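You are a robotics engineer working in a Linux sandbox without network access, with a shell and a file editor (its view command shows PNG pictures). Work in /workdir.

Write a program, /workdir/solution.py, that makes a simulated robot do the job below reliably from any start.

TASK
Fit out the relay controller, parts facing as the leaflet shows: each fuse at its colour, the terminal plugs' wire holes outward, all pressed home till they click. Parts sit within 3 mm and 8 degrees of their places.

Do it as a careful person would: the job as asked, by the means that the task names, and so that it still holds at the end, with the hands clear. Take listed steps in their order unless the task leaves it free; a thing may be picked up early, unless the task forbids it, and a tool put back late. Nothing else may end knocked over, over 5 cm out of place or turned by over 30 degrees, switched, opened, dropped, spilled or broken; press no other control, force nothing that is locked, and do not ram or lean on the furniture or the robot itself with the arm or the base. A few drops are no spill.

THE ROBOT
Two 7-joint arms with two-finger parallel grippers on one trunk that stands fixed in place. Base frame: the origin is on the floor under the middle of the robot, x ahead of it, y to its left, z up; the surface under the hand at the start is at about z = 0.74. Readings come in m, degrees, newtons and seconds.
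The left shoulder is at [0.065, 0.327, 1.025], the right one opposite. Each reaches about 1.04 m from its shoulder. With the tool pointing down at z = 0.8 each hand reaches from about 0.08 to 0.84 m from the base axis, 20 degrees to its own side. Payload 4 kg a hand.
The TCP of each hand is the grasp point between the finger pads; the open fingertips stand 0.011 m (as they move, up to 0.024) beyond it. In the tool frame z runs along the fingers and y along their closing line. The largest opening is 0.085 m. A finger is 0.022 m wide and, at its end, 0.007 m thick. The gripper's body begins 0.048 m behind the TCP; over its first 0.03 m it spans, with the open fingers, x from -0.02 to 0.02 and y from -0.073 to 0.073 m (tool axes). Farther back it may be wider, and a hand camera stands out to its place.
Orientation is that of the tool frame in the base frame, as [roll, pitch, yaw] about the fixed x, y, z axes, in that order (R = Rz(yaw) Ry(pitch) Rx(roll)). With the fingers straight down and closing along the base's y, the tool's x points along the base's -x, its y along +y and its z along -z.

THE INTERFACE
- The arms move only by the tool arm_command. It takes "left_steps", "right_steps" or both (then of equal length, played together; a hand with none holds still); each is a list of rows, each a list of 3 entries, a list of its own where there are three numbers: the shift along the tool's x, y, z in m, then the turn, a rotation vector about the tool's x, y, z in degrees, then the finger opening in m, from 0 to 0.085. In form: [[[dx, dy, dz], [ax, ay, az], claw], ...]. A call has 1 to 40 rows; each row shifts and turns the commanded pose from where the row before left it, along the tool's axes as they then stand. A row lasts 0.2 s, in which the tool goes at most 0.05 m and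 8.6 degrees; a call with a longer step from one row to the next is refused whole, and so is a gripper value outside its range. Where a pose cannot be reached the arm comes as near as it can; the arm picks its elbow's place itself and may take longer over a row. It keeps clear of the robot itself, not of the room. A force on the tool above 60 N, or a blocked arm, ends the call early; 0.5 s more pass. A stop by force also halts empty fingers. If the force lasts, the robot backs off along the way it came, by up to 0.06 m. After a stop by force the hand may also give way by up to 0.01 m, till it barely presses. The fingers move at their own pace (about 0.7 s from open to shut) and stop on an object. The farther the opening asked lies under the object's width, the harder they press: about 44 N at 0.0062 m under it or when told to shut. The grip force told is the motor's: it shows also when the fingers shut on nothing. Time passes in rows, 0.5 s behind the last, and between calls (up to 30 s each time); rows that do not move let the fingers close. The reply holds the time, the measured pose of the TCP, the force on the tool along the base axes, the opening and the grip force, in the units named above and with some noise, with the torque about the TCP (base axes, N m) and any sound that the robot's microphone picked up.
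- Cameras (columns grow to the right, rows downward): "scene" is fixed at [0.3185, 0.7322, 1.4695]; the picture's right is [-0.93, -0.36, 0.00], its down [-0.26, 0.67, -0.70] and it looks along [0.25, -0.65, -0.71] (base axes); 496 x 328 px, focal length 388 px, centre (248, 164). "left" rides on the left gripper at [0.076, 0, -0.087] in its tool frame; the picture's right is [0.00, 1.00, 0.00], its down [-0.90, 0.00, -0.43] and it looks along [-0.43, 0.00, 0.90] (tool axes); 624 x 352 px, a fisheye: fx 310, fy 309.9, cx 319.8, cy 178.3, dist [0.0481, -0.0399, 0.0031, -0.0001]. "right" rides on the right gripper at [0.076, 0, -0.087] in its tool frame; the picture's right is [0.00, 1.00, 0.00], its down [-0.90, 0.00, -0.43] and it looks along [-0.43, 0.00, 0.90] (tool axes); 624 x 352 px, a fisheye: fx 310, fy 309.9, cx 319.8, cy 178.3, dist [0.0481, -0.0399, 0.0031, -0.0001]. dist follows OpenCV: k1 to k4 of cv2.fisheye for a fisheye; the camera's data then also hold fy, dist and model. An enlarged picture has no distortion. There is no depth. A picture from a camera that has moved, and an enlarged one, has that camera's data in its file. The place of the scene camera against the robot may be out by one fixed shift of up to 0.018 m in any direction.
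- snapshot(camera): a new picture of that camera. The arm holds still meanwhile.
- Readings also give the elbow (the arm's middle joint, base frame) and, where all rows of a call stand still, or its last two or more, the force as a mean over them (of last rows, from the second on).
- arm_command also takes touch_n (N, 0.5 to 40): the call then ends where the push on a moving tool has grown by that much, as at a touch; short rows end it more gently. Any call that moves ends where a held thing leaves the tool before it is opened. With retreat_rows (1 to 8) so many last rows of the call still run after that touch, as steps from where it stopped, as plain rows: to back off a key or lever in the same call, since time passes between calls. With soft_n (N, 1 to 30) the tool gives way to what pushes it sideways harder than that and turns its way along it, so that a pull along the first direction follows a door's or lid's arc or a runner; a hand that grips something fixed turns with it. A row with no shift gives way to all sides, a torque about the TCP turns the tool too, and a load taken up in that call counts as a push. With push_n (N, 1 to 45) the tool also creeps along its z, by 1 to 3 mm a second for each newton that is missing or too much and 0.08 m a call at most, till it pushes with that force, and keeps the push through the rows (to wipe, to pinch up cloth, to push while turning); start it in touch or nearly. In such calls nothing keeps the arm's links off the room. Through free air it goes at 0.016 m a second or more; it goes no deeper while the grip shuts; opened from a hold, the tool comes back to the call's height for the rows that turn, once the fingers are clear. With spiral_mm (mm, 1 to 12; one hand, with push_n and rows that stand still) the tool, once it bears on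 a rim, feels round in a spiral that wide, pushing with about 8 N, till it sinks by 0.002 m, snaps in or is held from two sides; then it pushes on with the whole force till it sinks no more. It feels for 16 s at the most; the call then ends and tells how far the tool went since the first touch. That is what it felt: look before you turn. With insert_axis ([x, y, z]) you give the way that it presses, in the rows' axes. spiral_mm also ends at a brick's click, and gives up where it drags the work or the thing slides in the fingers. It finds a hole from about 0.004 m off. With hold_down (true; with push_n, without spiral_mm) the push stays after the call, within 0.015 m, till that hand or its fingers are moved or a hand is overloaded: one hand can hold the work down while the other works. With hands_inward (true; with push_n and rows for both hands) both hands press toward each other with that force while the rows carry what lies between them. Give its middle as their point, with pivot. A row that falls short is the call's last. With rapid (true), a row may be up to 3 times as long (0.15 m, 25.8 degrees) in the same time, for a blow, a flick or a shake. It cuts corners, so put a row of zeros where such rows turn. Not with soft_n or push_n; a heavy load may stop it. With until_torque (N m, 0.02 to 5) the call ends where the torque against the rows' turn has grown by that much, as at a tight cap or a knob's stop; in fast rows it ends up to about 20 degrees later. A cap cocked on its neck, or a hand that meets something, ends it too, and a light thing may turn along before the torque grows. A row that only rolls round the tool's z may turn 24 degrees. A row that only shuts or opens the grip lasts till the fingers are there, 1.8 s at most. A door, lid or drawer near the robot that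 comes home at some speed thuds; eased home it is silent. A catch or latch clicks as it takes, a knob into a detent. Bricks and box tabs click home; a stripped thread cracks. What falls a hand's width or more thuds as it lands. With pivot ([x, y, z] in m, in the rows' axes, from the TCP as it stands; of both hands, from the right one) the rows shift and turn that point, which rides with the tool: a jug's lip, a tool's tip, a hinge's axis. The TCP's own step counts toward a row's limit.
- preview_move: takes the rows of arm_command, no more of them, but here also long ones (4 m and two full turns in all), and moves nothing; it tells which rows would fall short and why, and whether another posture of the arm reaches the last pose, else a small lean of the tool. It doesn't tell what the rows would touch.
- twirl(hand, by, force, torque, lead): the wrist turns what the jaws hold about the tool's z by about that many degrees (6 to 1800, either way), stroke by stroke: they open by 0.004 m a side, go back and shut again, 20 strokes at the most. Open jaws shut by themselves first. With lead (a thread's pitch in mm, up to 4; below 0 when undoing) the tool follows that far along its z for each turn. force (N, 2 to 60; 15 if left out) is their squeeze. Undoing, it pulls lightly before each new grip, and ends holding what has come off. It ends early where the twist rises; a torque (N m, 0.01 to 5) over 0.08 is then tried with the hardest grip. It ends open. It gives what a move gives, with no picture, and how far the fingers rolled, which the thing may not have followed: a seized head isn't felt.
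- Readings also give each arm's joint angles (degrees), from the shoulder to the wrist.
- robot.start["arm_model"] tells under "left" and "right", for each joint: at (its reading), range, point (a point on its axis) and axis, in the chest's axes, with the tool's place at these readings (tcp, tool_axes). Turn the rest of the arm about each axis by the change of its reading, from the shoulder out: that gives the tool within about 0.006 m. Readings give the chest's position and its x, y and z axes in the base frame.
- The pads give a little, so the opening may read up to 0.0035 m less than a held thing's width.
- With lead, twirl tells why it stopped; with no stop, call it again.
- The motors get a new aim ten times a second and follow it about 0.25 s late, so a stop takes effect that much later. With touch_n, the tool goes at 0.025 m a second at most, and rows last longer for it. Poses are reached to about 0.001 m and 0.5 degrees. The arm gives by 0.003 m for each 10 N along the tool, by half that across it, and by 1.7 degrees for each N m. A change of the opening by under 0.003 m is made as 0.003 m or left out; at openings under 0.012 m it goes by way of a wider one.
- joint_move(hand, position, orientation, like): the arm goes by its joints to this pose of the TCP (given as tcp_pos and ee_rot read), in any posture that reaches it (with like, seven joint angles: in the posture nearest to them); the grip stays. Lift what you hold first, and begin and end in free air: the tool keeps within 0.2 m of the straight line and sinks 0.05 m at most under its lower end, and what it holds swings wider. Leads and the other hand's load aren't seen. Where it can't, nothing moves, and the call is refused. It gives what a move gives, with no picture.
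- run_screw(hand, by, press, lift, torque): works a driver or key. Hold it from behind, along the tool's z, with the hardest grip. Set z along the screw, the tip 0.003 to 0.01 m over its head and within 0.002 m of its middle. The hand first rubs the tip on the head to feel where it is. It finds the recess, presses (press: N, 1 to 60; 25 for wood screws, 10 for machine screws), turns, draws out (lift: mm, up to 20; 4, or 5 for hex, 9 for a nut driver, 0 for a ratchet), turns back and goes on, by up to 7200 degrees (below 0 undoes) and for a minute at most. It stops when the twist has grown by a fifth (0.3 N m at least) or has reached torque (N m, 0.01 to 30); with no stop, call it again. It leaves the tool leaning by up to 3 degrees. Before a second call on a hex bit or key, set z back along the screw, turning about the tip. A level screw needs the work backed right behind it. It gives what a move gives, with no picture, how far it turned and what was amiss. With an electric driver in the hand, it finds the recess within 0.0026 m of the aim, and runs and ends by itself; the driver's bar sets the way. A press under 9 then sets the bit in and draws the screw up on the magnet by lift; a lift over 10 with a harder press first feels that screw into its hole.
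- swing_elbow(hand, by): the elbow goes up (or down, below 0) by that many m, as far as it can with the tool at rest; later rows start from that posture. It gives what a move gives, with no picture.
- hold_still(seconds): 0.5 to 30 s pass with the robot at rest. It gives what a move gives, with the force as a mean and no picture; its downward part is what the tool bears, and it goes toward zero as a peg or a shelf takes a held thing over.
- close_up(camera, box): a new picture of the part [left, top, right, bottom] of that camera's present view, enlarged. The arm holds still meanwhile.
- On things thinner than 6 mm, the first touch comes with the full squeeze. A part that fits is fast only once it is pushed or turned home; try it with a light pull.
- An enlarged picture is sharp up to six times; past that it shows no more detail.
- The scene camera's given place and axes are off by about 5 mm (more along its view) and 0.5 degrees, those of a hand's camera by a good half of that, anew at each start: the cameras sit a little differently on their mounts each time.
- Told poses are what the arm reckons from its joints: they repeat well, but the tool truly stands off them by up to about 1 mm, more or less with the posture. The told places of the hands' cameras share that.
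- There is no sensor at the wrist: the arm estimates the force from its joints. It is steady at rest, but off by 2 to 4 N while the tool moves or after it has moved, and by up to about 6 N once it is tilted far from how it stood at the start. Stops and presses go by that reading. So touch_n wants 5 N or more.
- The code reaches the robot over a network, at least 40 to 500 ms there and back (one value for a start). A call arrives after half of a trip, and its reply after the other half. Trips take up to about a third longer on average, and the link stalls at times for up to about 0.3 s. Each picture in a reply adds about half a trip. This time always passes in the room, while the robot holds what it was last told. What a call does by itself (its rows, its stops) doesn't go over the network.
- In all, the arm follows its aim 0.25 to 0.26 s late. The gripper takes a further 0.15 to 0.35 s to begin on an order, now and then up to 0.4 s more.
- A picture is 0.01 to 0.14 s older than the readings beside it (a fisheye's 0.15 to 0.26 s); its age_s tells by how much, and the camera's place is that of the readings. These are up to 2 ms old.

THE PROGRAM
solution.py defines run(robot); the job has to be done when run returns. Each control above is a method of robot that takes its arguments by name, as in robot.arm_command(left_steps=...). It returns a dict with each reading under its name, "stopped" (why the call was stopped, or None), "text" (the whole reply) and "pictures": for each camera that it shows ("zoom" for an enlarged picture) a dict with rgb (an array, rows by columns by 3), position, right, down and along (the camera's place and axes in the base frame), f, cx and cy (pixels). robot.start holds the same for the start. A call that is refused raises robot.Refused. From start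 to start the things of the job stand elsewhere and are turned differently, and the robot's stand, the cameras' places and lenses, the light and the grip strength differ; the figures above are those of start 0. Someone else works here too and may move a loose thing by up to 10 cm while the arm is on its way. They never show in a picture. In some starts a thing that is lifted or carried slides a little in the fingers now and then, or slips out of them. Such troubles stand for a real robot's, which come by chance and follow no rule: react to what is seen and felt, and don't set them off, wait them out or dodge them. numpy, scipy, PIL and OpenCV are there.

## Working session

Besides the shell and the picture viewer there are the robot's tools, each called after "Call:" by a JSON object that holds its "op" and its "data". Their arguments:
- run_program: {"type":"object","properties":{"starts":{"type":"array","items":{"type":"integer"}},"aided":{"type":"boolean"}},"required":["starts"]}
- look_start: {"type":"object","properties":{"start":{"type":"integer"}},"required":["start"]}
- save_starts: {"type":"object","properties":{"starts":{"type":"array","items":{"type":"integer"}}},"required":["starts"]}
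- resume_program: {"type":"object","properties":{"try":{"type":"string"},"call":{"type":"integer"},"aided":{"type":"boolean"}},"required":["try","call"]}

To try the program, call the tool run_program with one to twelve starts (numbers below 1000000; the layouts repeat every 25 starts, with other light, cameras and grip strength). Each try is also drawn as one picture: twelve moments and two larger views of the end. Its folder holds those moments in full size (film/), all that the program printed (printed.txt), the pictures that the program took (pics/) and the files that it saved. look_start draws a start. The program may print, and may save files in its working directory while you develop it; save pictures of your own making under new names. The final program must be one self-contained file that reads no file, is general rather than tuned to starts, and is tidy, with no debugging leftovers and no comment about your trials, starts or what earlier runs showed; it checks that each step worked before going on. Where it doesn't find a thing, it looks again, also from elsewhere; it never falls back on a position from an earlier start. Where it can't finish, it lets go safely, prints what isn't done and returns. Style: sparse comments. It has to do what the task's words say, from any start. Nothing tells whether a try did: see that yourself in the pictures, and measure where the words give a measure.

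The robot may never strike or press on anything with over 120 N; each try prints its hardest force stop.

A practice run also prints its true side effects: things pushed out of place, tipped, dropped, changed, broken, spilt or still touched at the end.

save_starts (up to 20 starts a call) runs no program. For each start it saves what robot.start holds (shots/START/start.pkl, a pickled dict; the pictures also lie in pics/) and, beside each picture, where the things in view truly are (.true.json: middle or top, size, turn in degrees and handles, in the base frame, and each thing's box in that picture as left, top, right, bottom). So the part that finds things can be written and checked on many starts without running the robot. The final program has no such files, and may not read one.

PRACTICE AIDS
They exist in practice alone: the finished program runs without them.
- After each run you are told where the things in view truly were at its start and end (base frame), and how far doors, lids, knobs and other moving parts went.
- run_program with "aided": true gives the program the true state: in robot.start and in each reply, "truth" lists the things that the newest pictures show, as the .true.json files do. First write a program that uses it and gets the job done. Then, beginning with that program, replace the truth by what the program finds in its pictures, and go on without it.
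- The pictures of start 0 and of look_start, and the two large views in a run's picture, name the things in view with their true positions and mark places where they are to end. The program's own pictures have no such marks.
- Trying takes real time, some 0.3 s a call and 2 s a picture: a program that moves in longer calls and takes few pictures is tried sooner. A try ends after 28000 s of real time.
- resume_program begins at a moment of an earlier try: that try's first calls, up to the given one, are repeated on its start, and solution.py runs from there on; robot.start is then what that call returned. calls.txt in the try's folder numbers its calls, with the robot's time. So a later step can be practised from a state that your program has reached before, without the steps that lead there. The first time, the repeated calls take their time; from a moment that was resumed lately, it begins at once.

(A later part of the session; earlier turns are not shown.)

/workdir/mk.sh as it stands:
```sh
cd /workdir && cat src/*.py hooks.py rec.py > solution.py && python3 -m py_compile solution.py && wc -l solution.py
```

```bash
cd /workdir && cat src/h_parts.py src/i_plan.py
```

```text
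# ---------------------------------------------------------------- finding the parts

def near(solids, point, reach):
    def within(T, shape):
        local = apply(inv(T), point)
        return np.linalg.norm(local - np.clip(local, shape.lo, shape.hi)) < reach
    return [solid for solid in solids if within(*solid)]


def screens_of(solids):
    return [(T, shape.cores) for T, shape in solids]


def sunk(points, solids):
    """How deep each point lies in the solids."""
    return np.max([np.full(len(points), -1.0), *(shape.depth(apply(inv(T), points), sole=2 * MM) for T, shape in solids)], 0)


def aligned(T, shape, view):
    """The pose, shifted over the table to where this view shows the shape."""
    def prior(_):
        return lambda P: np.r_[(P[:3, 3] - T[:3, 3]) / (vec(1, 1, 0.05) * MM), rotvec(P[:3, :3] @ T[:3, :3].T) / (1e-4, 1e-4, 2e-3)]
    if view.shows(view.project(apply(T, shape.edges[0]))).sum() < 80:
        return T
    return refine(shape, T, [view], prior, (6, 3.5, 2, 1.2))


class Sight:
    """What a view shows that the known solids do not explain; paper may show any colour."""

    def __init__(self, view, solids):
        self.view, self.solids = view, []
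        self.allowed = np.zeros((*(view.size[::-1] // 2 + 1).astype(int), 2), np.uint8)
        self.paint(view.screens, [[-1] * len(boxes) for _, boxes in view.screens])
        self.learn(solids)

    def learn(self, solids):
        solids = [(T if shape is LEAFLET else aligned(T, shape, self.view), shape) for T, shape in solids]
        self.paint([(T, shape.boxes) for T, shape in solids], [shape.stuffs for _, shape in solids])
        self.solids += solids

    def paint(self, screens, stuffs):
        view = self.view
        masks = np.zeros((len(STUFFS) + 1, *self.allowed.shape[:2]), np.uint8)
        masks[STUFFS.index("mat")] = 1
        for (T, boxes), layers in zip(screens, stuffs):
            for points, k in zip(apply(T, corners(boxes + vec(-1, 1)[:, None] * 1.2 * MM)), layers):
                if apply(inv(view.T), points)[:, 2].max() > 0.02:
                    cv2.fillConvexPoly(masks[k], cv2.convexHull((view.project(points) / 2).round().astype(np.int32)), 1)
        masks[:-1] |= masks[STUFFS.index("paper")]
        self.allowed |= np.packbits(masks, 0).transpose(1, 2, 0)

    def odds(self, uv):
        """How much likelier each stuff is than the backdrop, from -1 to 1."""
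        allowed = np.unpackbits(sample(self.allowed, uv / 2, cv2.INTER_NEAREST), -1)[..., :len(STUFFS) + 1] > 0
        stuffs = self.view.stuffs(uv)
        backdrop = np.where(allowed[..., :-1], stuffs, -9).max(-1, keepdims=True)
        return np.tanh((stuffs - backdrop) / 3) * (self.view.shows(uv, 0) & ~allowed[..., -1])[..., None]

    def seeds(self, names):
        """Spots that have the colours of these parts: strength, name and place."""
        view = self.view
        pitch = 1.5 * MM * view.scale(view.on_level(view.size / 2, TABLE))
        uv = grid(np.arange(0, view.size[0], pitch), np.arange(0, view.size[1], pitch))
        odds, found = np.maximum(self.odds(uv), 0), []
        strange = (ndimage.uniform_filter(odds.max(-1), 3) > 0.35).astype(np.uint8)
        odds[cv2.dilate(cv2.erode(strange, np.ones((37, 37))), np.ones((43, 43))) > 0] = 0
        for name in names:
            kind = PARTS[name]
            layer = ndimage.gaussian_filter(odds[..., kind.telling].max(-1), np.sqrt(kind.area) / (9 * MM))
            at = np.argwhere((layer > 0.15) & (layer == ndimage.maximum_filter(layer, int(kind.shape.reach / MM))))
            ring = np.array([rot(EZ, a)[:2, 0] for a in range(0, 360, 30)]) * kind.shape.reach / (1.2 * MM)
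            around = np.sort(sample(layer, (at[:, None] + ring)[..., ::-1]), 1)[:, -4:].mean(1)
            found += [(s, name, view.on_level(p * pitch, TABLE + 0.01))
                      for s, p in zip(layer[tuple(at.T)] - around, at) if s > 0.15]
        return found

    def guesses(self, kind, point):
        """Poses whose templates fit about that point, best first, each with its score and whether it lies flat."""
        view, (frames, shares) = self.view, kind.templates
        F = toward(EZ, unit(point - view.eye))
        steps = (np.arange(83) - 41) * kind.cell / 2
        fine = self.odds(view.project(point + grid(steps, steps, [0])[:, :, 0] @ F.T))[..., kind.stuffs]
        fine = cv2.GaussianBlur(fine.astype(np.float32), (0, 0), 0.6)
        cells = grid(*[np.arange(-14, 15) * 2.0] * 2, [0])[:, :, 0]
        turns, middles, scores = [], [], []
        for roll in (rot(EZ, a) for a in range(0, 360, 12)):
            patch = sample(fine, (cells @ roll.T)[..., 1::-1] + 41).reshape(29, 29, -1)
            windows = np.lib.stride_tricks.sliding_window_view(patch, (19, 19, len(kind.stuffs)))
            fits = windows.reshape(121, -1) @ shares.T
            turns.append(F @ roll @ frames.transpose(0, 2, 1))
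            middles.append(point + cells[9:20, 9:20].reshape(-1, 3)[fits.argmax(0)] @ (F @ roll).T * kind.cell / 2)
            scores.append(fits.max(0) * kind.cell ** 2 / kind.area)
        turns, middles, scores = (np.concatenate(c) for c in (turns, middles, scores))
        nearness = turns[:, 2] @ kind.rests.T
        guesses = []
        for flat, count in ((True, 5), (False, 2)):
            left = np.where((nearness.max(1) > 0.98) == flat, scores, -np.inf)
            for _ in range(count):
                i = left.argmax()
                R = toward(turns[i] @ kind.rests[nearness[i].argmax()], EZ) @ turns[i] if flat else turns[i]
                if left[i] > max(0.6 * scores.max(), 0.1):
                    guesses.append((scores[i], pose(R, middles[i] - R @ kind.shape.middle), flat))
                for S in kind.turns:
                    left[(turns * (turns[i] @ S[:3, :3])).sum((1, 2)) > 2.6] = -np.inf
        return sorted(guesses, key=lambda g: -g[0])

    def colour_fit(self, kind, T, screens):
        """How well the colours bear out the part at that pose and end at its outline, 1 at best."""
        eye, middle = self.view.eye, apply(T, kind.shape.middle)
        steps = (np.arange(38) - 18.5) * kind.cell * 0.6
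        rays = unit(middle - eye + grid(steps, steps, [0]).reshape(-1, 3) @ toward(EZ, middle - eye).T)
        way, stuff = kind.shape.cast(apply(inv(T), eye), rays @ T[:3, :3])
        odds = self.odds(self.view.project(eye + rays))
        seen = np.flatnonzero(stuff >= 0)
        seen = seen[~hidden(eye + rays[seen] * way[seen, None], eye, screens + self.view.screens)]
        off = ndimage.distance_transform_edt((stuff < 0).reshape(38, 38)).ravel()
        around = np.maximum(odds[(off > 1) & (off < 5)], 0)
        spill = np.maximum(around[:, kind.telling].max(1), 0.6 * around[:, kind.stuffs].max(1))
        return (odds[seen, stuff[seen]].sum() - spill.sum()) / (len(seen) + 12)

    def score(self, kind, T, screens):
        return self.colour_fit(kind, T, screens) + Edges(kind.shape, T, self.view, 0.8 * MM, screens).match()


def settle(kind, T, eye, solids):
    """Slides the pose along the line of sight to its lowest clear place; the tenon may be sunk in furniture."""
    way = eye - apply(T, kind.shape.middle)
    way /= way[2]
    T = shifted(T, way * (TABLE - apply(T, kind.hull)[:, 2].min()))
    body = apply(T, kind.body)
    lift = 0.0
    while lift < 0.04 and (depth := sunk(body + lift * way, solids).max()) > 1.3 * MM:
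        lift += max(depth - 1.2 * MM, 0.7 * MM)
    depth = sunk(body + lift * way, solids).max()
    if depth > 0 and sunk(body + (lift + depth) * way, solids).max() < 0.1 * MM:
        lift += depth
    return shifted(T, lift * way)


def fit_part(kind, guesses, sights, expected=None):
    """The best of the guesses once laid on the pictures' edges: its score, near 2 at best, and its pose."""
    views, eye = [sight.view for sight in sights], sights[0].view.eye
    solids = near(sights[0].solids, apply(guesses[0][1], kind.shape.middle), kind.shape.reach + 0.02)
    screens = screens_of(solids)

    def leaning(T):
        return sunk(apply(T, kind.shape.skin(4 * MM)[0]), solids).max() > -2 * MM

    def tried(T, flat, reaches):
        def resting(now):
            height = apply(settle(kind, now, eye, solids), kind.shape.middle)[2]
            spread = MM * (1 if len(views) > 1 and not flat and leaning(now) else 0.05)
            up = kind.rests[(kind.rests @ now[2, :3]).argmax()]
            return lambda P: np.r_[(apply(P, kind.shape.middle)[2] - height) / spread, flat * P[:2, :3] @ up / 0.002]
        T = refine(kind.shape, T, views, resting, reaches, screens)
        doubt = 0.12 * (not flat) if leaning(T) else 0.3 * (not flat) + kind.unrest(T)
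        if expected is not None and np.less(kind.apart(T, expected), (6 * MM, 20)).all():
            doubt -= 0.15
        return np.mean([sight.score(kind, T, screens) for sight in sights]) - doubt, T, flat
    tries = sorted((tried(settle(kind, T, eye, solids), flat, (2.5, 1.6, 1)) for _, T, flat in guesses), key=lambda t: -t[0])
    tries = [tried(T, flat, (1.5, 1, 0.7)) for _, T, flat in tries[:2]] + [tried(tries[0][1], False, (2, 1.4, 1, 0.7))]
    return max(tries, key=lambda t: t[0])[:2]


def fit_held(kind, held, sight, screens=()):
    """Score and pose in the tool's frame of a part between the pads, where it can only have slid and swung."""
    tool = sight.view.tool
    T, axis, anchor = tool @ held, held[1, :3], apply(inv(held), fingertip(0.02) * EZ)

    def tried(P, reaches, slide, swing):
        def misfits(Q):
            slid = (apply(Q, anchor) - apply(T, anchor)) @ tool[:3, :3]
            tipped = (Q[:3, :3] @ axis) @ tool[:3, [0, 2]]
            return np.r_[slid / vec(slide, 0.1, slide) / MM, tipped / 0.002, rotvec(Q[:3, :3].T @ T[:3, :3]) / swing]
        P = refine(kind.shape, P, [sight.view], lambda _: misfits, reaches, screens)
        distance, turn = kind.apart(P, T)
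        return sight.score(kind, P, list(screens)) - 12 * distance - 0.006 * turn - 0.1 * (swing > 0.01), P
    best = tried(T, (2, 1.2, 0.8, 0.5), 0.12, 0.001)
    first = best  #DEV
    if best[0] < 1.3 or kind.apart(best[1], T)[0] > MM:
        pivot = pose(tool[:3, :3], apply(T, anchor))
        starts = (pivot @ pose(rot(EY, swing), MM * vec(x, 0, z)) @ inv(pivot) @ T
                  for swing in (-16, 0, 16) for x in (-4, 0, 4) for z in (-3, 0, 3, 6))
        other = max((tried(P, (2.5, 1.5), 0.5, 1) for P in starts), key=lambda t: t[0])[1]
        straight = pose(T[:3, :3], apply(other, kind.shape.middle) - T[:3, :3] @ kind.shape.middle)
        best = max(best, tried(other, (1.2, 0.8, 0.5), 0.5, 1), tried(straight, (1.5, 1, 0.7, 0.5), 0.5, 0.001),
                   key=lambda t: t[0])
    if best is not first: trace("  (stiff fit", first[0], *kind.apart(first[1], T) * vec(1000, 1), ")")  #DEV
    return best[0], inv(tool) @ best[1]


def plug_facing(T, sights):
    """A plug's pose, turned round if the long side that shows best has holes where it should be blank, or the reverse."""
    x, middle = np.arange(-9.75, 10, 0.5), PARTS["plug"].shape.middle
    for sight in sights:
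        squareness = unit(apply(inv(T), sight.view.eye) - middle)[1]
        band = apply(T, grid(x, [6.25 * np.sign(squareness)], [4, 5.5, 7]).reshape(-1, 3) * MM)
        screens = sight.view.screens + screens_of(near(sight.solids, band[0], 0.05))
        if abs(squareness) > 0.25 and hidden(band, sight.view.eye, screens).mean() < 0.3:
            green = sight.view.tone(sight.view.project(band))[:, 1].reshape(-1, 3).mean(1)
            stripes = abs((np.gradient(green)[3:-3] * np.hanning(34) * np.exp(0.4j * np.pi * x[3:-3])).mean())
            trace("  stripes", stripes * 100, squareness)  #DEV
            return T if (stripes > 0.007) == (squareness < 0) else T @ pose(rot(EZ, 180))
    return T


def overlap(name, T, parts):
    """The share of the part's core that lies within the others, each a name with a pose."""
    shape = PARTS[name].shape
    core = apply(T, shape.skin(4 * MM)[0] * 0.7 + shape.middle * 0.3)
    return (sunk(core, [(P, PARTS[other].shape) for other, P in parts]) > 0).mean()


def candidates(sights, wanted):
    """Score, name and pose of whatever might be one of the wanted parts."""
    spots = []
    for strength, name, point, sight in sorted(((*seed, s) for s in sights for seed in s.seeds(set(wanted))), key=lambda s: -s[0]):
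        uv, scale, reach = sight.view.project(point), sight.view.scale(point), PARTS[name].shape.reach
        entry = (strength ** 2 * scale * min(min(*uv, *(sight.view.size - uv)) / scale / reach + 0.01, 1.3), point, sight)
        same = [entries for other, entries in spots if other == name and np.linalg.norm(entries[0][1] - point) < 0.9 * reach]
        same[0].append(entry) if same else spots.append((name, [entry]))
    for name in sorted(set(wanted)):
        kind, sure = PARTS[name], []
        queue = sorted((sorted(e, key=lambda e: -e[0]) for other, e in spots if other == name), key=lambda e: -e[0][0])
        for entries in queue[:wanted.count(name) + 8]:
            for _, point, sight in entries[:2]:
                guesses = sight.guesses(kind, point)
                if not guesses or overlap(name, guesses[0][1], sure) > 0.3:
                    break
                score, T = fit_part(kind, guesses, [sight])
                yield score, name, T
                if score > 1.35 and overlap(name, T, sure) < 0.1:
                    sure.append((name, T))
                if not 0.6 < score < 1.35:
                    break
            if len(sure) == wanted.count(name):
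                break


def find_parts(sights, wanted):
    """Looks for the parts in the list, the large ones first; gives the name and pose of each that is found."""
    wanted, found = list(wanted), []
    for small in (False, True, None):
        names, before = [name for name in wanted if small in (None, PARTS[name].area < 4e-4)], len(found)
        for score, name, T in sorted(candidates(sights, names), key=lambda c: -c[0]) if names else ():
            if score > 0.9 and name in wanted and overlap(name, T, found) < 0.1:
                found.append((name, T))
                wanted.remove(name)
        for sight in sights if wanted else ():
            sight.learn([(T, PARTS[name].shape) for name, T in found[before:]])
    return found


# ---------------------------------------------------------------- planning grips and moves

OFFSETS, DEPTHS = np.arange(-15, 15.1, 1.5) * MM, np.arange(-16, 20.1, 0.5) * MM
SLACKS = (3.2 * MM, 1.2 * MM)
EXTRA_MOVE = 3.0
Way = namedtuple("Way", "R middle width loose lopsided rough weak")


def opening_for(width, slack):
    return width + 2 * slack + 3 * MM


def room(R, origin, offsets, width, slack, cloud):
    """How far past the origin the fingertips may go, for each offset along the tool's x."""
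    half = opening_for(width, slack) / 2 / MM
    # From and to in x, from and to in |y|, and how far behind the fingertips: pads, bars, knuckles, links, body, camera.
    pieces = MM * np.array([(-11, 11, width / 2 / MM, half + 7.5, 0), (-7.5, 7.5, half, half + 13, 6), (-20, 20, 0, half + 20, 36),
                            (-22, 22, 0, 75, 45), (-49, 49, 0, 49, 105), (26, 112, 0, 26, 91)])
    x, y, z = ((cloud - origin) @ R).T
    y, limit = np.abs(y), np.full(len(offsets), np.inf)
    for x0, x1, y0, y1, behind in pieces:
        low = origin[2] + np.minimum(R[2, 0] * (offsets + x0), R[2, 0] * (offsets + x1)) - abs(R[2, 1]) * y1
        limit = np.minimum(limit, (low - TABLE) / -R[2, 2] + behind)
        i = np.flatnonzero((y > y0 - slack) & (y < y1 + slack) & (z + behind < 0.03) & (np.abs(x - (x0 + x1) / 2) < (x1 - x0) / 2 + 0.02))
        if len(i):
            within = np.abs(x[i, None] - offsets - (x0 + x1) / 2) < (x1 - x0) / 2 + (slack if behind else 0.7 * slack)
            limit = np.minimum(limit, np.where(within, z[i, None], np.inf).min(0) + behind - 0.5 * MM)
    return limit


def cloud_about(point, solids):
    """Points on the solids that a gripper at that point might meet."""
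    pieces = [np.zeros((0, 3))]
    for T, shape in near(solids, point, 0.4):
        for step, reach in ((8 * MM, 0.4), (2 * MM, 0.04)):
            if near([(T, shape)], point, reach):
                p, normals, _ = shape.skin(step if shape is not LEAFLET else 8 * MM)
                p = apply(T, p[normals @ T[2, :3] > -0.5])
                off = np.linalg.norm((p - point)[:, :2], axis=1)
                pieces.append(p[(off < reach) & (p[:, 2] - TABLE > (off - 0.16) / 4)])
    return np.vstack(pieces)


def pinch(kind, R, handle, give):
    """Closing on that part of the skin: middle, width, and for each offset and depth how loose and how lopsided the hold is."""
    points, normals, _ = kind.shape.skin(MM)
    x, y, z = ((points - kind.shape.middle) @ R / MM).T
    lo, hi = y[handle].min(), y[handle].max()
    across = np.clip((10.8 - np.abs(x - OFFSETS[:, None] / MM)) / 2, 0, 1)
    patches = []
    for side in (handle & (y < lo + give) & (normals @ R[:, 1] < -0.3), handle & (y > hi - give) & (normals @ R[:, 1] > 0.3)):
        along = np.clip((DEPTHS / MM - z[side, None] - 0.2) / 2.5, 0, 1)
        n, mx, mz, square = ((across * m)[:, side] @ along + 1e-6 for m in (1, x, z, x * x + z * z))
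        patches.append((n, mx / n, mz / n, np.sqrt(np.maximum(square / n - (mx / n) ** 2 - (mz / n) ** 2, 1e-3))))
    n, px, pz, radius = np.array(patches).transpose(1, 0, 2, 3)
    loose = 10 / n.min(0) + 2 / radius.min(0) + np.hypot(px[0] - px[1], pz[0] - pz[1]) / 3 + np.hypot(px.mean(0), pz.mean(0)) / 25
    in_way = ((y < lo - 0.6) | (y > hi + 0.6)) & (np.abs(x - OFFSETS[:, None] / MM) < 12.5)
    deepest = np.minimum(np.where(in_way, z, np.inf).min(1) - 1.5, z.min() + 35)
    loose[(loose > 6) | (DEPTHS / MM > deepest[:, None])] = np.inf
    middle = kind.shape.middle + R[:, 1] * (lo + hi) / 2 * MM
    centre = middle / MM + px.mean(0)[..., None] * R[:, 0] + pz.mean(0)[..., None] * R[:, 2]
    return middle, (hi - lo) * MM, loose, np.linalg.norm(centre[..., :2], axis=-1) / radius.min(0) / 2


@cache
def grips(kind):
    """The ways to grip a part; those across its corners only serve to lift it aside."""
    points = kind.shape.skin(MM)[0]
    handles = [np.ones(len(points), bool), *(kind.shape.depth(points, kind.shape.boxes[[i]]) > -1e-5 for i in kind.handles)]
    choices = []
    for axis in kind.closings:
        first = -EX if axis[2] else -EZ
        choices += [(axis, rot(axis, lean) @ first, handle, 1.5 * bool(k))
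                    for k, handle in enumerate(handles) for lean in range(0, 360, 10) if not k or not axis[2] and lean < 10]
        choices += [(rot(axis, yaw) @ first, z, handles[0], 8) for yaw in np.arange(1, 8) * 22.5 if yaw != 90 for z in (axis, -axis)]
    ways = []
    for y, z, handle, penalty in choices:
        R = np.stack([np.cross(y, z), y, z], 1)
        rough, by_ends = penalty > 2, abs(y[0]) > 0.9
        middle, width, loose, lopsided = pinch(kind, R, handle, 3.5 if rough else 0.65)
        weak = kind.slim and by_ends
        lopsided += np.inf if rough or kind.keyed and not by_ends else 1.5 * weak
        loose, lopsided = (loose + penalty).astype(np.float32), lopsided.astype(np.float32)
        ways += [Way(R, middle, width, loose, lopsided, rough, weak),
                 Way(R * vec(-1, -1, 1), middle, width, loose[::-1], lopsided[::-1], rough, weak)]
    return ways


def lean_of(R):
    return np.degrees(np.arccos(np.clip(-R[2, 2], -1, 1)))


def tilt_of(T):
    return 180 - lean_of(T)


class Stance:
    """A part at rest in some place, or in its seat, and what each grip costs there."""

    def __init__(self, kind, T, cloud, seat=False):
        self.kind, self.T, self.cloud, self.seat = kind, T, cloud, seat
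        self.costs, self.reaches = {}, {}

    def cost(self, way):
        """For each offset and depth; None if that way is out."""
        if way not in self.costs:
            R, middle, width, loose, lopsided, *_ = grips(self.kind)[way]
            R, cost = self.T[:3, :3] @ R, None
            if lean_of(R) < (52 if self.seat else 72) and abs(R[2, 1]) < (0.1 if self.seat else 0.6):
                spare = [room(R, apply(self.T, middle), OFFSETS, width, s, self.cloud)[:, None] - DEPTHS for s in SLACKS]
                wide, tight = (np.where(s > 0, 0.5 * np.exp(-np.abs(s) / (1.2 * MM)), np.inf) for s in spare)
                cost = np.minimum(wide, tight + (0.3 if self.seat else 0.8)) + (lean_of(R) / (35 if self.seat else 60)) ** 2
                cost = (cost + (loose + lopsided if self.seat else loose / 2)).astype(np.float32)
            self.costs[way] = cost if cost is not None and np.isfinite(cost).any() else None
        return self.costs[way]

    def strain(self, arm, way):
        if (arm, way) not in self.reaches:
            R, middle = grips(self.kind)[way][:2]
            self.reaches[arm, way] = arm.strain(self.T @ pose(R, middle - 0.022 * R[:, 2]))
        return self.reaches[arm, way]


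class Move:
    """One hand takes a part from one stance to another; grip is the tool's pose in the part's frame."""

    def __init__(self, cost, arm, way, source, goal):
        self.cost, self.arm, self.way, self.source, self.goal = cost, arm, way, source, goal
        R, middle, self.width, *_, self.rough, self.weak = grips(source.kind)[way]
        costs = source.cost(way) + goal.cost(way)
        i, k = np.unravel_index(costs.argmin(), costs.shape)
        self.tips = pose(R, middle + R @ vec(OFFSETS[i], 0, DEPTHS[k]))
        self.grip = self.tips @ pose(p=-fingertip(self.width) * EZ)


def best_move(source, goals, arms, surcharge, bound=np.inf):
    """The cheapest move to one of the goals, each a stance with the cost of what must follow; None if there is none."""
    ways = [way for way in range(len(grips(source.kind))) if source.cost(way) is not None]
    ways = [way for way in ways if any(np.isfinite(source.strain(arm, way)) for arm in arms)]
    options = [((source.cost(way) + goal.cost(way)).min() + rest, way, goal)
               for goal, rest in goals if rest < bound for way in ways if goal.cost(way) is not None]
    best = None
    for cost, way, goal in sorted(options, key=lambda option: option[0]):
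        if cost >= bound:
            break
        for arm in arms:
            total = cost + source.strain(arm, way) + surcharge(arm, source.T[:3, :3] @ grips(source.kind)[way].R)
            if total < bound and (total := total + goal.strain(arm, way)) < bound:
                bound, best = total, (arm, way, source, goal)
    return best and Move(bound, *best)


def free_spots(solids, wish, count):
    """Bare places on the table within reach of both hands, near the wished one."""
    spots = grid(np.arange(0.34, 0.53, 0.02), np.arange(-0.3, 0.27, 0.02), [TABLE]).reshape(-1, 3)
    taken = np.vstack([apply(T, shape.skin(8 * MM)[0])[:, :2] for T, shape in solids])
    clear = KDTree(taken).query(spots[:, :2])[0]
    cost = np.where(clear > 0.045, np.linalg.norm(spots - wish, axis=1) - 6 * np.minimum(clear, 0.08), np.inf)
    chosen = []
    while len(chosen) < count and np.isfinite(cost.min()):
        chosen.append(spots[cost.argmin()])
        cost[np.linalg.norm(spots - chosen[-1], axis=1) < 0.12] = np.inf
    return chosen


def table_stances(kind, ups, spots, solids):
    stances = []
    for spot in spots:
        cloud = cloud_about(spot, solids)
        for R in (rot(EZ, yaw) @ toward(up, EZ) for up in ups for yaw in range(0, 360, 30)):
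            low = vec(*(R @ kind.shape.middle)[:2], (kind.hull @ R[2]).min())
            stances.append(Stance(kind, pose(R, spot - low), cloud))
    return stances


def plan(kind, T, home, solids, arms, surcharge):
    """The first move on the cheapest way home, if need be by way of other rests on the table; with no home, just aside."""
    source = Stance(kind, T, cloud_about(apply(T, kind.shape.middle), solids))
    seats = []
    if home is not None:
        cloud = cloud_about(home[:3, 3], solids)
        seats = [(Stance(kind, home @ S, cloud, True), 0) for S in kind.turns[::len(kind.turns) // 12 + 1]]
    best = best_move(source, seats, arms, surcharge)
    if best and best.cost < EXTRA_MOVE + 3 + 1.5 * best.weak:
        return best
    spots = free_spots(solids, vec(0.42, (T[1, 3] + (T if home is None else home)[1, 3]) / 2, TABLE), 2)
    standing = [(s, EXTRA_MOVE + 2.5) for s in table_stances(kind, [] if kind.slim else [EZ], spots, solids)]
    best = best_move(source, standing, arms, surcharge, best.cost if best else np.inf) or best
    if best and best.cost < 2 * EXTRA_MOVE + 7:
        return best
    ups = []
    for up in sorted(kind.rests[1:], key=lambda up: -up @ T[2, :3]):
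        if up[2] > T[2, 2] - 0.3 and not any(apply(S, up) @ other > 0.99 for other in ups for S in kind.turns):
            ups.append(up)
    lying = []
    for stance in table_stances(kind, ups, spots, solids):
        if best_move(source, [(stance, 0)], arms, surcharge):
            onward = best_move(stance, seats + standing, arms, lambda *_: 0)
            lying.append((stance, EXTRA_MOVE + (onward.cost if onward else 30 - 10 * stance.T[2, 2])))
    return best_move(source, lying, arms, surcharge, best.cost if best else np.inf) or best
```

```bash
cd /workdir && cat src/e_pictures.py src/f_hand.py src/g_find.py
```

```text
# ---------------------------------------------------------------- pictures

def sample(image, uv, how=cv2.INTER_LINEAR):
    flat = np.asarray(uv, np.float32).reshape(-1, 2)
    padded = np.zeros((-(-len(flat) // 512) * 512 or 512, 2), np.float32)
    padded[:len(flat)] = flat
    out = cv2.remap(image, padded.reshape(-1, 512, 2), None, how, borderMode=cv2.BORDER_REPLICATE)
    return out.reshape(len(padded), -1)[:len(flat)].reshape(np.shape(uv)[:-1] + image.shape[2:])


def camera_pose(picture):
    R = np.stack([picture["right"], picture["down"], picture["along"]], 1)
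    return pose(Rotation.from_matrix(R).as_matrix(), picture["position"])


LEVELS = np.linspace(np.log(12), np.log(267), 48)


@cache
def likelihoods():
    """For each colour, in steps of its logarithm, how likely each stuff is to show it."""
    def split(tone):
        return tone - tone.mean(-1, keepdims=True), tone.mean(-1)
    tint, light = split(grid(LEVELS, LEVELS, LEVELS).reshape(-1, 3).astype(np.float32))
    table = np.zeros((len(light), len(STUFFS)), np.float32)
    for k, (colour, spread, gloss) in enumerate(PALETTE.values()):
        for shade, share in ((1, 0.8), (0.5, 0.2)):
            for white, weight in ((0, 1), (20, gloss + 0.1), (50, gloss), (100, gloss / 2), (220, gloss / 4)):
                centre, bright = split(np.log(np.minimum(vec(*colour) * shade + white, 255) + 12))
                strength = np.linalg.norm(centre)
                along = (tint - centre) @ unit(centre)
                wide, narrow = 0.045 + 0.16 * strength, 0.045 + 0.06 * strength
                off = ((tint - centre) ** 2).sum(1) - along ** 2
                far = (along / wide) ** 2 + off / narrow ** 2 + ((light - bright) / spread) ** 2
                table[:, k] += share * weight / (wide * narrow * spread) * (1 + far / 8) ** -6
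        table[:, k] /= table[:, k].sum()
    return np.log(table * len(light) + 0.3)


class View:
    """An enlarged picture of a hand's camera, with the fingers as screens in front of it."""

    def __init__(self, picture, shift, gain, tool, opening):
        self.f, self.centre = picture["f"], vec(picture["cx"], picture["cy"]) - 0.5
        self.size = vec(*picture["rgb"].shape[1::-1])
        self.T = camera_pose(picture) @ pose(p=shift)
        self.rgb = cv2.GaussianBlur(picture["rgb"], (0, 0), 0.7)
        self.gain, self.tool, self.opening = gain, tool, opening
        self.screens = [(tool, finger_boxes(opening))]

    @property
    def eye(self):
        return self.T[:3, 3]

    def project(self, points):
        p = apply(inv(self.T), points)
        return self.centre + self.f * p[..., :2] / np.maximum(p[..., 2:], 0.01)

    def shows(self, uv, border=3):
        return ((uv >= border) & (uv <= self.size - 1 - border)).all(-1)

    def on_level(self, uv, z):
        m = (np.asarray(uv, float) - self.centre) / self.f
        d = np.concatenate([m, np.ones_like(m[..., :1])], -1) @ self.T[:3, :3].T
        return self.eye + d * (z - self.eye[2]) / np.minimum(d[..., 2:], -1e-3)

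    def scale(self, point):
        """Pixels to a metre at that point."""
        return self.f / max(apply(inv(self.T), point)[2], 0.01)

    def tone(self, uv):
        return np.log(sample(self.rgb, uv).astype(np.float32) + 12)

    def stuffs(self, uv):
        """The log-likelihood of each stuff at these pixels."""
        rgb = sample(self.rgb, uv)
        tone = np.log(rgb * np.where(rgb.min(-1, keepdims=True) > 225, 1, self.gain) + 12)
        i = np.clip((tone - LEVELS[0]) / (LEVELS[1] - LEVELS[0]) + 0.5, 0, 47).astype(int)
        return likelihoods()[i @ (48 * 48, 48, 1)]


class Edges:
    """The edges in one picture that lie near those of a posed shape."""

    def __init__(self, shape, T, view, reach, screens=(), most=500):
        p, d, crease = shape.outline(apply(inv(T), view.eye))
        uv = view.project(apply(T, p))
        i = np.flatnonzero(view.shows(uv))
        i = i[~hidden(apply(T, p[i]), view.eye, [*screens, *view.screens])]
        self.share = len(i) / max(len(p), 1)
        i = i[::1 + len(i) // most]
        self.view, self.points, uv = view, p[i], uv[i]
        along = unit(view.project(apply(T, p[i] + d[i] * 1e-4)) - uv)
        self.normal = along[:, ::-1] * vec(-1, 1)
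        self.scale = view.scale(apply(T, p[i].mean(0) if len(i) else shape.middle))
        pixels = max(2.0, reach * self.scale)
        pitch = max(0.7, pixels / 12)
        t = np.arange(-np.ceil(pixels / pitch) - 3, np.ceil(pixels / pitch) + 4) * pitch
        spread = vec(-1, 0, 1) * max(1.2, 0.35 * MM * self.scale)
        taps = uv[:, None, None] + t[:, None, None] * self.normal[:, None, None] + spread[:, None] * along[:, None, None]
        change = ndimage.gaussian_filter1d(view.tone(taps).mean(2), max(0.8, 0.08 * MM * self.scale / pitch), 1, 1)
        force = np.linalg.norm(change - 0.6 * change.mean(2, keepdims=True), axis=2)[:, 2:-2]
        force, t = force * max(2.0, 0.3 * MM * self.scale / pitch), t[2:-2]
        peak = (force[:, 1:-1] >= force[:, :-2]) & (force[:, 1:-1] > force[:, 2:])
        merit = peak * np.tanh(force[:, 1:-1] / 0.25) * np.exp(-(t[1:-1] / pixels) ** 2)
        k, rows = merit.argmax(1) + 1, np.arange(len(i))
        a, b, c = force[rows, k - 1], force[rows, k], force[rows, k + 1]
        offset = t[k] + pitch * np.clip((a - c) / (2 * np.minimum(a - 2 * b + c, -1e-9)), -1, 1)
        self.found, self.miss = uv + offset[:, None] * self.normal, offset / self.scale
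        self.trust = np.where(crease[i], 0.5, 1.0)
        self.weight = self.trust * peak[rows, k - 1] * np.clip((b - 0.012) / 0.06, 0, 1)

    def errors(self, T):
        return ((self.view.project(apply(T, self.points)) - self.found) * self.normal).sum(1) / self.scale

    def match(self):
        """The share of the shape's edges that the picture shows in their places."""
        within = max(0.35 * MM, 1.1 / self.scale)
        return (self.weight * np.exp(-(self.miss / within) ** 2)).sum() / (self.trust.sum() + 3)


def refine(shape, T, views, prior, reaches, screens=()):
    """Lays the shape's edges on the pictures'; prior(T) gives a function that tells misfits in units of their spread."""
    for reach in reaches:
        edges = [Edges(shape, T, view, reach * MM, screens) for view in views]
        weights, misfits = np.concatenate([e.weight for e in edges]), prior(T)
        width = 0.45 * max(reach * MM, 1.5 / min(e.scale for e in edges))

        def moved(x):
            turn = from_rotvec(x[3:])
            return T @ pose(turn, x[:3] + shape.middle - turn @ shape.middle)

        def residuals(x):
            return np.concatenate([*(e.errors(moved(x)) / width for e in edges), misfits(moved(x)), x[:3] / 0.004, x[3:] / 0.15])
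        x = np.zeros(6)
        first = residuals(x)
        J = np.stack([(residuals(1e-5 * e) - first) / 1e-5 for e in np.eye(6)], 1)
        for _ in range(3):
            r = first + J @ x
            w = np.ones(len(r))
            w[:len(weights)] = weights / (1 + r[:len(weights)] ** 2) ** 2
            x = x - np.linalg.solve((J.T * w) @ J, (J.T * w) @ r)
        T = moved(x)
    return T


def level_at(z, spread):
    """The prior of a thing that stands level with its origin at that height."""
    return lambda _: lambda T: np.r_[T[2, :2] / 1e-4, (T[2, 3] - z) / spread]


# ---------------------------------------------------------------- the gripper

WIDEST = 85 * MM


def fingertip(opening):
    """How far the fingertips stand beyond the TCP."""
    return np.sqrt(0.05715 ** 2 - (opening / 2 - 0.0049) ** 2) - 0.0325


def finger_boxes(opening):
    """Pads, bars and knuckles in the tool's frame."""
    one = MM * np.array([[(-11, 0, -37.5), (11, 6.4, 0)], [(-7.5, 6, -38), (7.5, 13, -6)], [(-20, -3, -70), (20, 22, -38)]])
    one = one + vec(0, opening / 2, fingertip(opening))
    return np.vstack([one, np.sort(one * vec(1, -1, 1), 1)])


def pad_outline(opening):
    """Points on the pads' outline as the hand's camera sees it, and directions that lead off the pads."""
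    lines = (((-11, 0.1, -34), (-11, 0.1, -9), (0, -1, 0), 12), ((11, 6.45, -12), (11, 6.45, -7), (0, 1, 0), 6),
             ((10.6, 1.5, -2.5), (10.6, 5, -2.5), (0.85, 0, 0.53), 8), ((-11, 0.8, -36.7), (-11, 3, -36.7), (0, 0, -1), 6))
    points = np.vstack([np.linspace(a, b, n) for a, b, _, n in lines]) * MM + vec(0, opening / 2, fingertip(opening))
    outward = np.vstack([np.tile(d, (n, 1)) for _, _, d, n in lines])
    return np.vstack([points, points * vec(1, -1, 1)]), np.vstack([outward, outward * vec(1, -1, 1)])


def camera_shift(views):
    """How far the camera truly sits from its told place, from views of its own fingers; and how clear that is."""
    shift = np.zeros(3)
    for step, count in ((1.2, 8), (0.5, 4), (0.2, 4), (0.08, 4)):
        steps = np.arange(-count, count + 1) * step * MM
        shifts = shift + grid(steps, steps, steps[::2] * 1.5).reshape(-1, 3)
        contrast = -0.002 * ((shifts / 0.004) ** 2).sum(1)
        for view in views:
            points, outward = pad_outline(view.opening)
            moved = apply(view.tool, points) - (shifts @ view.T[:3, :3].T)[:, None]
            off = outward @ view.tool[:3, :3].T * max(step, 0.25) * MM
            outer, inner = (view.tone(view.project(moved + s * off)).mean(-1) for s in (1, -1))
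            contrast += np.tanh(outer - inner).mean(1)
        shift = shifts[contrast.argmax()]
    return shift, contrast.max() / len(views)


# ---------------------------------------------------------------- finding the furniture

CELL = 3 * MM
GROUND = grid(np.arange(0.2, 1.05, CELL), np.arange(-0.85, 0.7, CELL))


def ground_map(views, z):
    """Seen from above at that height: how much each cell looks like mat, grey, green and black."""
    groups = (("mat",), ("grey", "paper", "metal"), ("laminate", "green"), ("black",))
    points = np.concatenate([GROUND, np.full_like(GROUND[..., :1], z)], -1)
    total, weight = np.zeros(GROUND.shape[:2] + (4,), np.float32), np.full(GROUND.shape[:2], 1e-3, np.float32)
    for view in views:
        uv = view.project(points)
        seen = view.shows(uv)
        chances = np.exp(view.stuffs(uv[seen]))
        chances /= chances.sum(1, keepdims=True)
        near = (0.4 / np.linalg.norm(points[seen] - view.eye, axis=1)) ** 4
        total[seen] += near[:, None] * np.stack([chances[:, [STUFFS.index(s) for s in g]].sum(1) for g in groups], 1)
        weight[seen] += near
    return total / weight[..., None]


def stencil_fit(ground, stencil, reach, yaws):
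    """The best score of a stencil (a function of x and y) for each cell, and its yaw."""
    n = int(reach / CELL)
    cells = grid(*[np.arange(-n, n + 1) * CELL] * 2)
    padded = np.pad(ground, [(n, n), (n, n)] + [(0, 0)] * (ground.ndim - 2))
    best, turn = np.full(ground.shape[:2], -np.inf), np.zeros(ground.shape[:2])
    for yaw in yaws:
        local = cells @ rot(EZ, yaw)[:2, :2]
        score = cv2.matchTemplate(padded, stencil(local[..., 0], local[..., 1]).astype(np.float32), cv2.TM_CCORR)
        best, turn = np.maximum(score, best), np.where(score > best, yaw, turn)
    return best, turn


def peak_pose(score, turn, z):
    at = np.unravel_index(score.argmax(), score.shape)
    return pose(rot(EZ, turn[at]), (*GROUND[at], z)), score[at]


def centre_surround(x, y, length, width, rim=9 * MM):
    off = np.maximum(np.abs(x) - length / 2, np.abs(y) - width / 2)
    inside, around = off < 0, (off > 0) & (off < rim)
    return inside / inside.sum() - around / around.sum()


def covers(T, shape, margin):
    local = (GROUND - T[:2, 3]) @ T[:2, :2]
    return ((local > shape.lo[:2] - margin) & (local < shape.hi[:2] + margin)).all(-1)


def best_views(views, T, shape, count):
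    points = apply(T, shape.edges[0][::7])
    return sorted(views, key=lambda v: -v.shows(v.project(points)).mean() * v.scale(T[:3, 3]))[:count]


def fit_furniture(shape, T, views, reaches):
    T = refine(shape, T, views, level_at(T[2, 3], 0.02 * MM), reaches)
    edges = [Edges(shape, T, view, MM) for view in views]
    return T, np.average([e.match() for e in edges], weights=[e.share + 1e-6 for e in edges])


def find_board(views, ground):
    def stencil(x, y):
        sockets = BOARD.boxes[BOARD.stuffs == STUFFS.index("black")]
        black = sum((lo[0] < x) & (x < hi[0]) & (lo[1] < y) & (y < hi[1]) for lo, hi in sockets)
        outline = centre_surround(x, y, 0.25, 0.15)
        return np.stack([outline, black / black.sum() - np.maximum(outline, 0)], -1)
    layers = np.stack([ground[..., 2] + ground[..., 3], ground[..., 3]], -1)
    T, score = peak_pose(*stencil_fit(layers, stencil, 0.16, range(0, 360, 5)), TABLE + BOARD_HEIGHT)
    T, match = fit_furniture(BOARD, T, best_views(views, T, BOARD, 4), (7, 5, 3, 2, 1.2, 0.8))
    return T if score > 0.6 and match > 0.2 else None


def find_leaflet(views, board):
    def stencil(x, y):
        return centre_surround(x, y - 0.004, 0.42, 0.012, 0.014) * (y < 0.010)
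    ground = ground_map(views, TABLE)
    layer = (ground[..., 1] - ground[..., 0]) * ~covers(board, BOARD, 0.004)
    T, score = peak_pose(*stencil_fit(layer, stencil, 0.23, range(-130, -49, 2)), TABLE)
    return T @ pose(p=-9 * MM * EY) if score > 0.7 else None


def find_racks(views, ground, taken):
    layer = ground[..., 1] + ground[..., 3] / 2 - ground[..., 0]
    for T, shape in taken:
        layer[covers(T, shape, 0.003)] = 0
    fits = [stencil_fit(layer, lambda x, y: centre_surround(x, y, 0.198, w), 0.115, range(0, 180, 4)) for w in (0.033, 0.048)]
    score, turn = np.maximum(fits[0][0], fits[1][0]), np.where(fits[0][0] > fits[1][0], fits[0][1], fits[1][1])
    racks = []
    for _ in RACKS:
        T, best = peak_pose(score, turn, TABLE)
        if best < 0.8:
            break
        score[covers(T, RACKS[0], 0.02)] = 0
        near = best_views(views, T, RACKS[0], 3)
        tries = [(*fit_furniture(shape, T @ pose(rot(EZ, a)), near, (6, 4, 2.5, 1.5, 1)), shape)
                 for shape, a in [*((s, 0) for s in RACKS), (RACKS[-1], 180)]]
        T, _, shape = max(tries, key=lambda t: t[1])
        racks.append((T, shape))
    return racks


def read_labels(views, board):
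    """The fuse colours in the order of the holders."""
    votes = np.zeros((4, 4))
    for view in views:
        for i, x in enumerate(COLUMNS):
            uv = view.project(apply(board, grid(x + np.linspace(-8, 8, 5), [-25, -23], [0]).reshape(-1, 3) * MM))
            if view.shows(uv).all():
                votes[i] += view.stuffs(uv)[:, [STUFFS.index(c) for c in FUSE_COLOURS]].mean(0)
    return [FUSE_COLOURS[k] for k in linear_sum_assignment(-votes)[1]]
```

```bash
cd /workdir && bash mk.sh && cat tr.sh hooks.py rec.py sh.py xb.py && cat dl.py | head -120
```

```text
2053 solution.py
# tr.sh run t0 t1 [exclude regex]
awk -v a=$2 -v b=$3 '$1>=a && $1<=b' runs/$1/trace.txt | grep -vE "${4:-bear|board|vias|stiff}" | sed -E 's/  +/ /g; s/\[ /[/g' | cut -c1-${W:-120}
def _hooks(path):
    import pickle
    f=open(path,'wb')
    def put(job,part,**k):
        k.update(name=part.name,t=job.link.readings['time'],things=[(t.name if t.name!='rack' else RACKS.index(t.shape),t.T) for t in job.things(part)]); pickle.dump(k,f); f.flush()
    vi=View.__init__
    def init(self,picture,*a):
        vi(self,picture,*a); self.rec=dict(pic={x:y for x,y in picture.items() if x!='rgb'},args=[np.copy(x) for x in a],truth=JOB.link.robot.truth); JOB.last=self
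    View.__init__=init
    ch,lo,sh,gr=Job.check_hold,Job.locate,Job.shown_on_board,Job.grasp
    def check_hold(job,part,view,*a):
        held=job.arm.held
        try: return ch(job,part,view,*a)
        finally: put(job,part,what='held',held=held,new=job.arm.held,view=view.rec)
    def locate(job,part,sights):
        T=part.T
        try: return lo(job,part,sights)
        finally: put(job,part,what='locate',T=T,new=part.T,placed=part.placed,views=[s.view.rec for s in sights])
    def shown(job,part,*a):
        try: return sh(job,part,*a)
        finally: put(job,part,what='shown',new=part.T,view=JOB.last.rec)
    def grasp(job,part,move):
        put(job,part,what='grasp',new=part.T,tips=move.tips,width=move.width,way=move.way,view=JOB.last.rec); return gr(job,part,move)
    Job.check_hold,Job.locate,Job.shown_on_board,Job.grasp=check_hold,locate,shown,grasp


# DEV recorder
import pickle as _pickle
class _Rec:
    def __init__(s, robot):
        s._r = robot; s.start = robot.start; s.Refused = robot.Refused; s._f = open('log.pkl', 'wb'); s._n = 0; s._k = 0; s.truth = None
        s._put('start', {}, robot.start)
    def _put(s, name, k, o):
        if isinstance(o, dict):
            o = dict(o); o['pictures'] = {c: {a: b for a, b in p.items() if a != 'rgb'} for c, p in o.get('pictures', {}).items()}
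        _pickle.dump((name, k, o), s._f); s._f.flush()
    def __getattr__(s, name):
        def call(**k):
            s._n += 1
            try: o = getattr(s._r, name)(**k)
            except s.Refused as e:
                s._put(name, k, str(e)); raise
            for p in o.get('pictures', {}).values(): p['k'] = s._k; s._k += 1
            s.truth = o.get('truth') or getattr(s, '__dict__').get('truth')
            s._put(name, k, o); return o
        return call
_run = run
def run(robot):
    _hooks('fits.pkl'); _run(_Rec(robot))
# sh.py wide run:name:t0:t1:whats ...
exec(open('/workdir/dl.py').read())
ims=[]
for a in sys.argv[2:]:
    run,name,t0,t1,what=a.split(':')
    ims+=[tile(f,300,float(sys.argv[1])) for f in fits(run) if name in f['name'] and float(t0)<=f['t']<=float(t1) and f['what'][0] in what]
print(len(ims)); sheet(ims[:25],'v/s.png',5)
def trace(*w): pass
def bare(robot,side,claw=0.0):
    link=Link(robot); arm=Arm.__new__(Arm); arm.link=link; arm.side=side; arm.claw=claw; arm.held=None; arm.bearing=False; arm.aim=arm.pose
    arm.kin=type('K',(),{'shoulder':vec(0.065,0.327*(1 if side=='left' else -1),1.025)})
    def tr(name):
        r=link('close_up',camera=side,box=[200,100,440,340]); t=[t for t in r['truth'] if name in t['name'] and 'holder' not in t['name']]
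        return t and (t[0]['centre'],t[0]['yaw'],t[0]['tilt'])
    return link,arm,tr
import glob,pickle,sys,json,time,os
def source(*names):
    for f in names: exec(compile(open(f'/workdir/src/{f}.py').read(),f,'exec'),globals())
source(*sorted(os.path.basename(f)[:-3] for f in glob.glob('/workdir/src/*.py')))
np.set_printoptions(precision=2,suppress=True,linewidth=170)
def readlog(d,rgb=True):
    f=open(d+'/log.pkl','rb'); L=[]
    while True:
        try: L.append(pickle.load(f))
        except EOFError: break
    files=[x for x in sorted(glob.glob(d+'/pics/*.png'),key=lambda x:int(os.path.basename(x).split('_')[0])) if not os.path.basename(x).startswith('000')]
    k=0
    for i,(name,kw,o) in enumerate(L):
        if not isinstance(o,dict): continue
        for c,p in o['pictures'].items():
            if i==0: p['file']=f'{d}/pics/000_{c}.png'
            else: p['file']=files[k] if k<len(files) else None; k+=1
            if rgb and p['file'] and os.path.exists(p['file']): p['rgb']=cv2.imread(p['file'])[:,:,::-1].copy()
    return L
def tcp(o,h): return pose(Rotation.from_euler('xyz',o[h+'_ee_rot'],degrees=True).as_matrix(),o[h+'_tcp_pos'])
def survey(s):
    L=readlog(glob.glob(f'/workdir/runs/01[12]_start{s}')[0]); own={'left':[],'right':[]}; tiles=[]; snaps=[]; last=None
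    for name,kw,o in L:
        if not isinstance(o,dict): print('refused',s,name,o); continue
        if 'left_tcp_pos' in o: last=o
        if name in('close_up','snapshot'):
            p=list(o['pictures'].values())[0]; h=kw['camera']; p.update(hand=h,tool=tcp(last,h),w=last[h+'_gripper_width'])
            (snaps if name=='snapshot' else own[h] if kw['box'][1]==130 else tiles).append(p)
    truth=json.load(open(f'/workdir/shots/{s%25}/pics/000_scene.true.json'))['things']
    return dict(own=own,tiles=tiles,snaps=snaps,truth=truth,start=L[0][2])
def sheet(ims,out,cols=3,s=1.0):
    ims=[cv2.resize(i,None,fx=s,fy=s,interpolation=cv2.INTER_AREA) for i in ims]
    h=max(i.shape[0] for i in ims); w=max(i.shape[1] for i in ims)
    M=np.zeros((h*-(-len(ims)//cols),w*cols,3),np.uint8)
    for k,i in enumerate(ims): M[k//cols*h:k//cols*h+i.shape[0],k%cols*w:k%cols*w+i.shape[1]]=i if i.ndim==3 else i[...,None]
    cv2.imwrite(out,M[:,:,::-1])
def label(im,t,at=(4,16),col=(255,255,0),s=0.55):
    im=np.ascontiguousarray(im); cv2.putText(im,str(t),(int(at[0]),int(at[1])),0,s,col,1,cv2.LINE_AA); return im
def views(s,D=None):
    D=D or survey(s); C=pickle.load(open('/workdir/calib.pkl','rb')); V=[]
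    for p in D['tiles']:
        v=View(p,*C[s,p['hand']]); v.hand=p['hand']; v.tool=p['tool']; V.append(v)
    return V,D
def draw(view,shape,T,screens=(),im=None,col=(255,0,255),r=12):
    im=view.rgb.copy() if im is None else im
    e=Edges(shape,T,view,0.0005,screens,most=3000); within=max(0.35*MM,1.1/e.scale)
    for u,w in zip(view.project(apply(T,e.points)),e.weight/e.trust*np.exp(-(e.miss/within)**2)):
        cv2.circle(im,tuple((u*16).round().astype(int)),r,col if w>0.4 else (255,255,0),-1,cv2.LINE_AA,4)
    return im
def crop(view,im,P,half,size=200):
    u=view.project(vec(*P)); k=size/(2*half*view.scale(vec(*P)))
    return cv2.warpAffine(im,np.array([[k,0,size/2-k*u[0]],[0,k,size/2-k*u[1]]]),(size,size),flags=cv2.INTER_LINEAR)
def furn(s):
    F={**pickle.load(open('/workdir/furn_a.pkl','rb')),**pickle.load(open('/workdir/furn_b.pkl','rb'))}
    B,Lf,R=F[s]
    return [(B,BOARD),*((T,RACKS[k]) for T,k in R),(Lf@pose(p=-9*MM*EY)@LEAFLET_SLOPE,LEAFLET)]
def tname(n): return {'green terminal plug':'plug','white knob':'knob','orange relay':'relay'}.get(n, n if 'fuse' in n else n.split(' ',1)[1])
WANT=[n for n in PARTS for _ in range(4 if n in('plug','relay') else 1)]
def trace(*w): print('    ',*[np.round(x,2) if isinstance(x,(float,np.ndarray)) else x for x in w])
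def fits(run):
    d=glob.glob('/workdir/runs/'+run)[0]; f=open(d+'/fits.pkl','rb'); F=[]
    files=[x for x in sorted(glob.glob(d+'/pics/*.png'),key=lambda x:int(os.path.basename(x).split('_')[0])) if not os.path.basename(x).startswith('000')]
    while True:
        try: F.append(pickle.load(f))
        except EOFError: return F
        F[-1]['run']=os.path.basename(d)
        for v in F[-1].get('views') or [F[-1]['view']]:
            if 'file' not in v['pic']: v['pic']['file']=files[v['pic']['k']]
def mkview(vd):
    p=dict(vd['pic']); p['rgb']=cv2.imread(p['file'])[:,:,::-1].copy()
    a=vd['args']; v=View(p,a[0],a[1],a[2],float(a[3])); v.truth=vd['truth']; return v
def solids_of(things):
    return [(T, RACKS[n] if isinstance(n,int) else BOARD if n=='board' else LEAFLET if n=='leaflet' else PARTS[n].shape) for n,T in things]
def tile(f,size=300,wide=1.5):
    v=mkview(f['view'] if 'view' in f else f['views'][0]); k=PARTS[f['name']]
    T=v.tool@(f['new'] if f['new'] is not None else f['held']) if f['what']=='held' else f['new']
    im=draw(v,k.shape,T,screens_of(near(solids_of(f['things']),T[:3,3],0.05)) if f['what']!='held' else (),r=9)
    if f['what']=='grasp':
        tool=T@f['tips']
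        for s in (1,-1):
            P=apply(tool,np.array([(x,s*f['width']/2,z) for x,z in((-.011,-.02),(-.011,0),(.011,0),(.011,-.02))])); cv2.polylines(im,[v.project(P).round().astype(np.int32)],False,(0,255,255),1,cv2.LINE_AA)
    return label(crop(v,im,apply(T,k.shape.middle),k.shape.reach*wide,size),f"{f['run'][9:]} {f['what']} {f['t']:.0f}")
```

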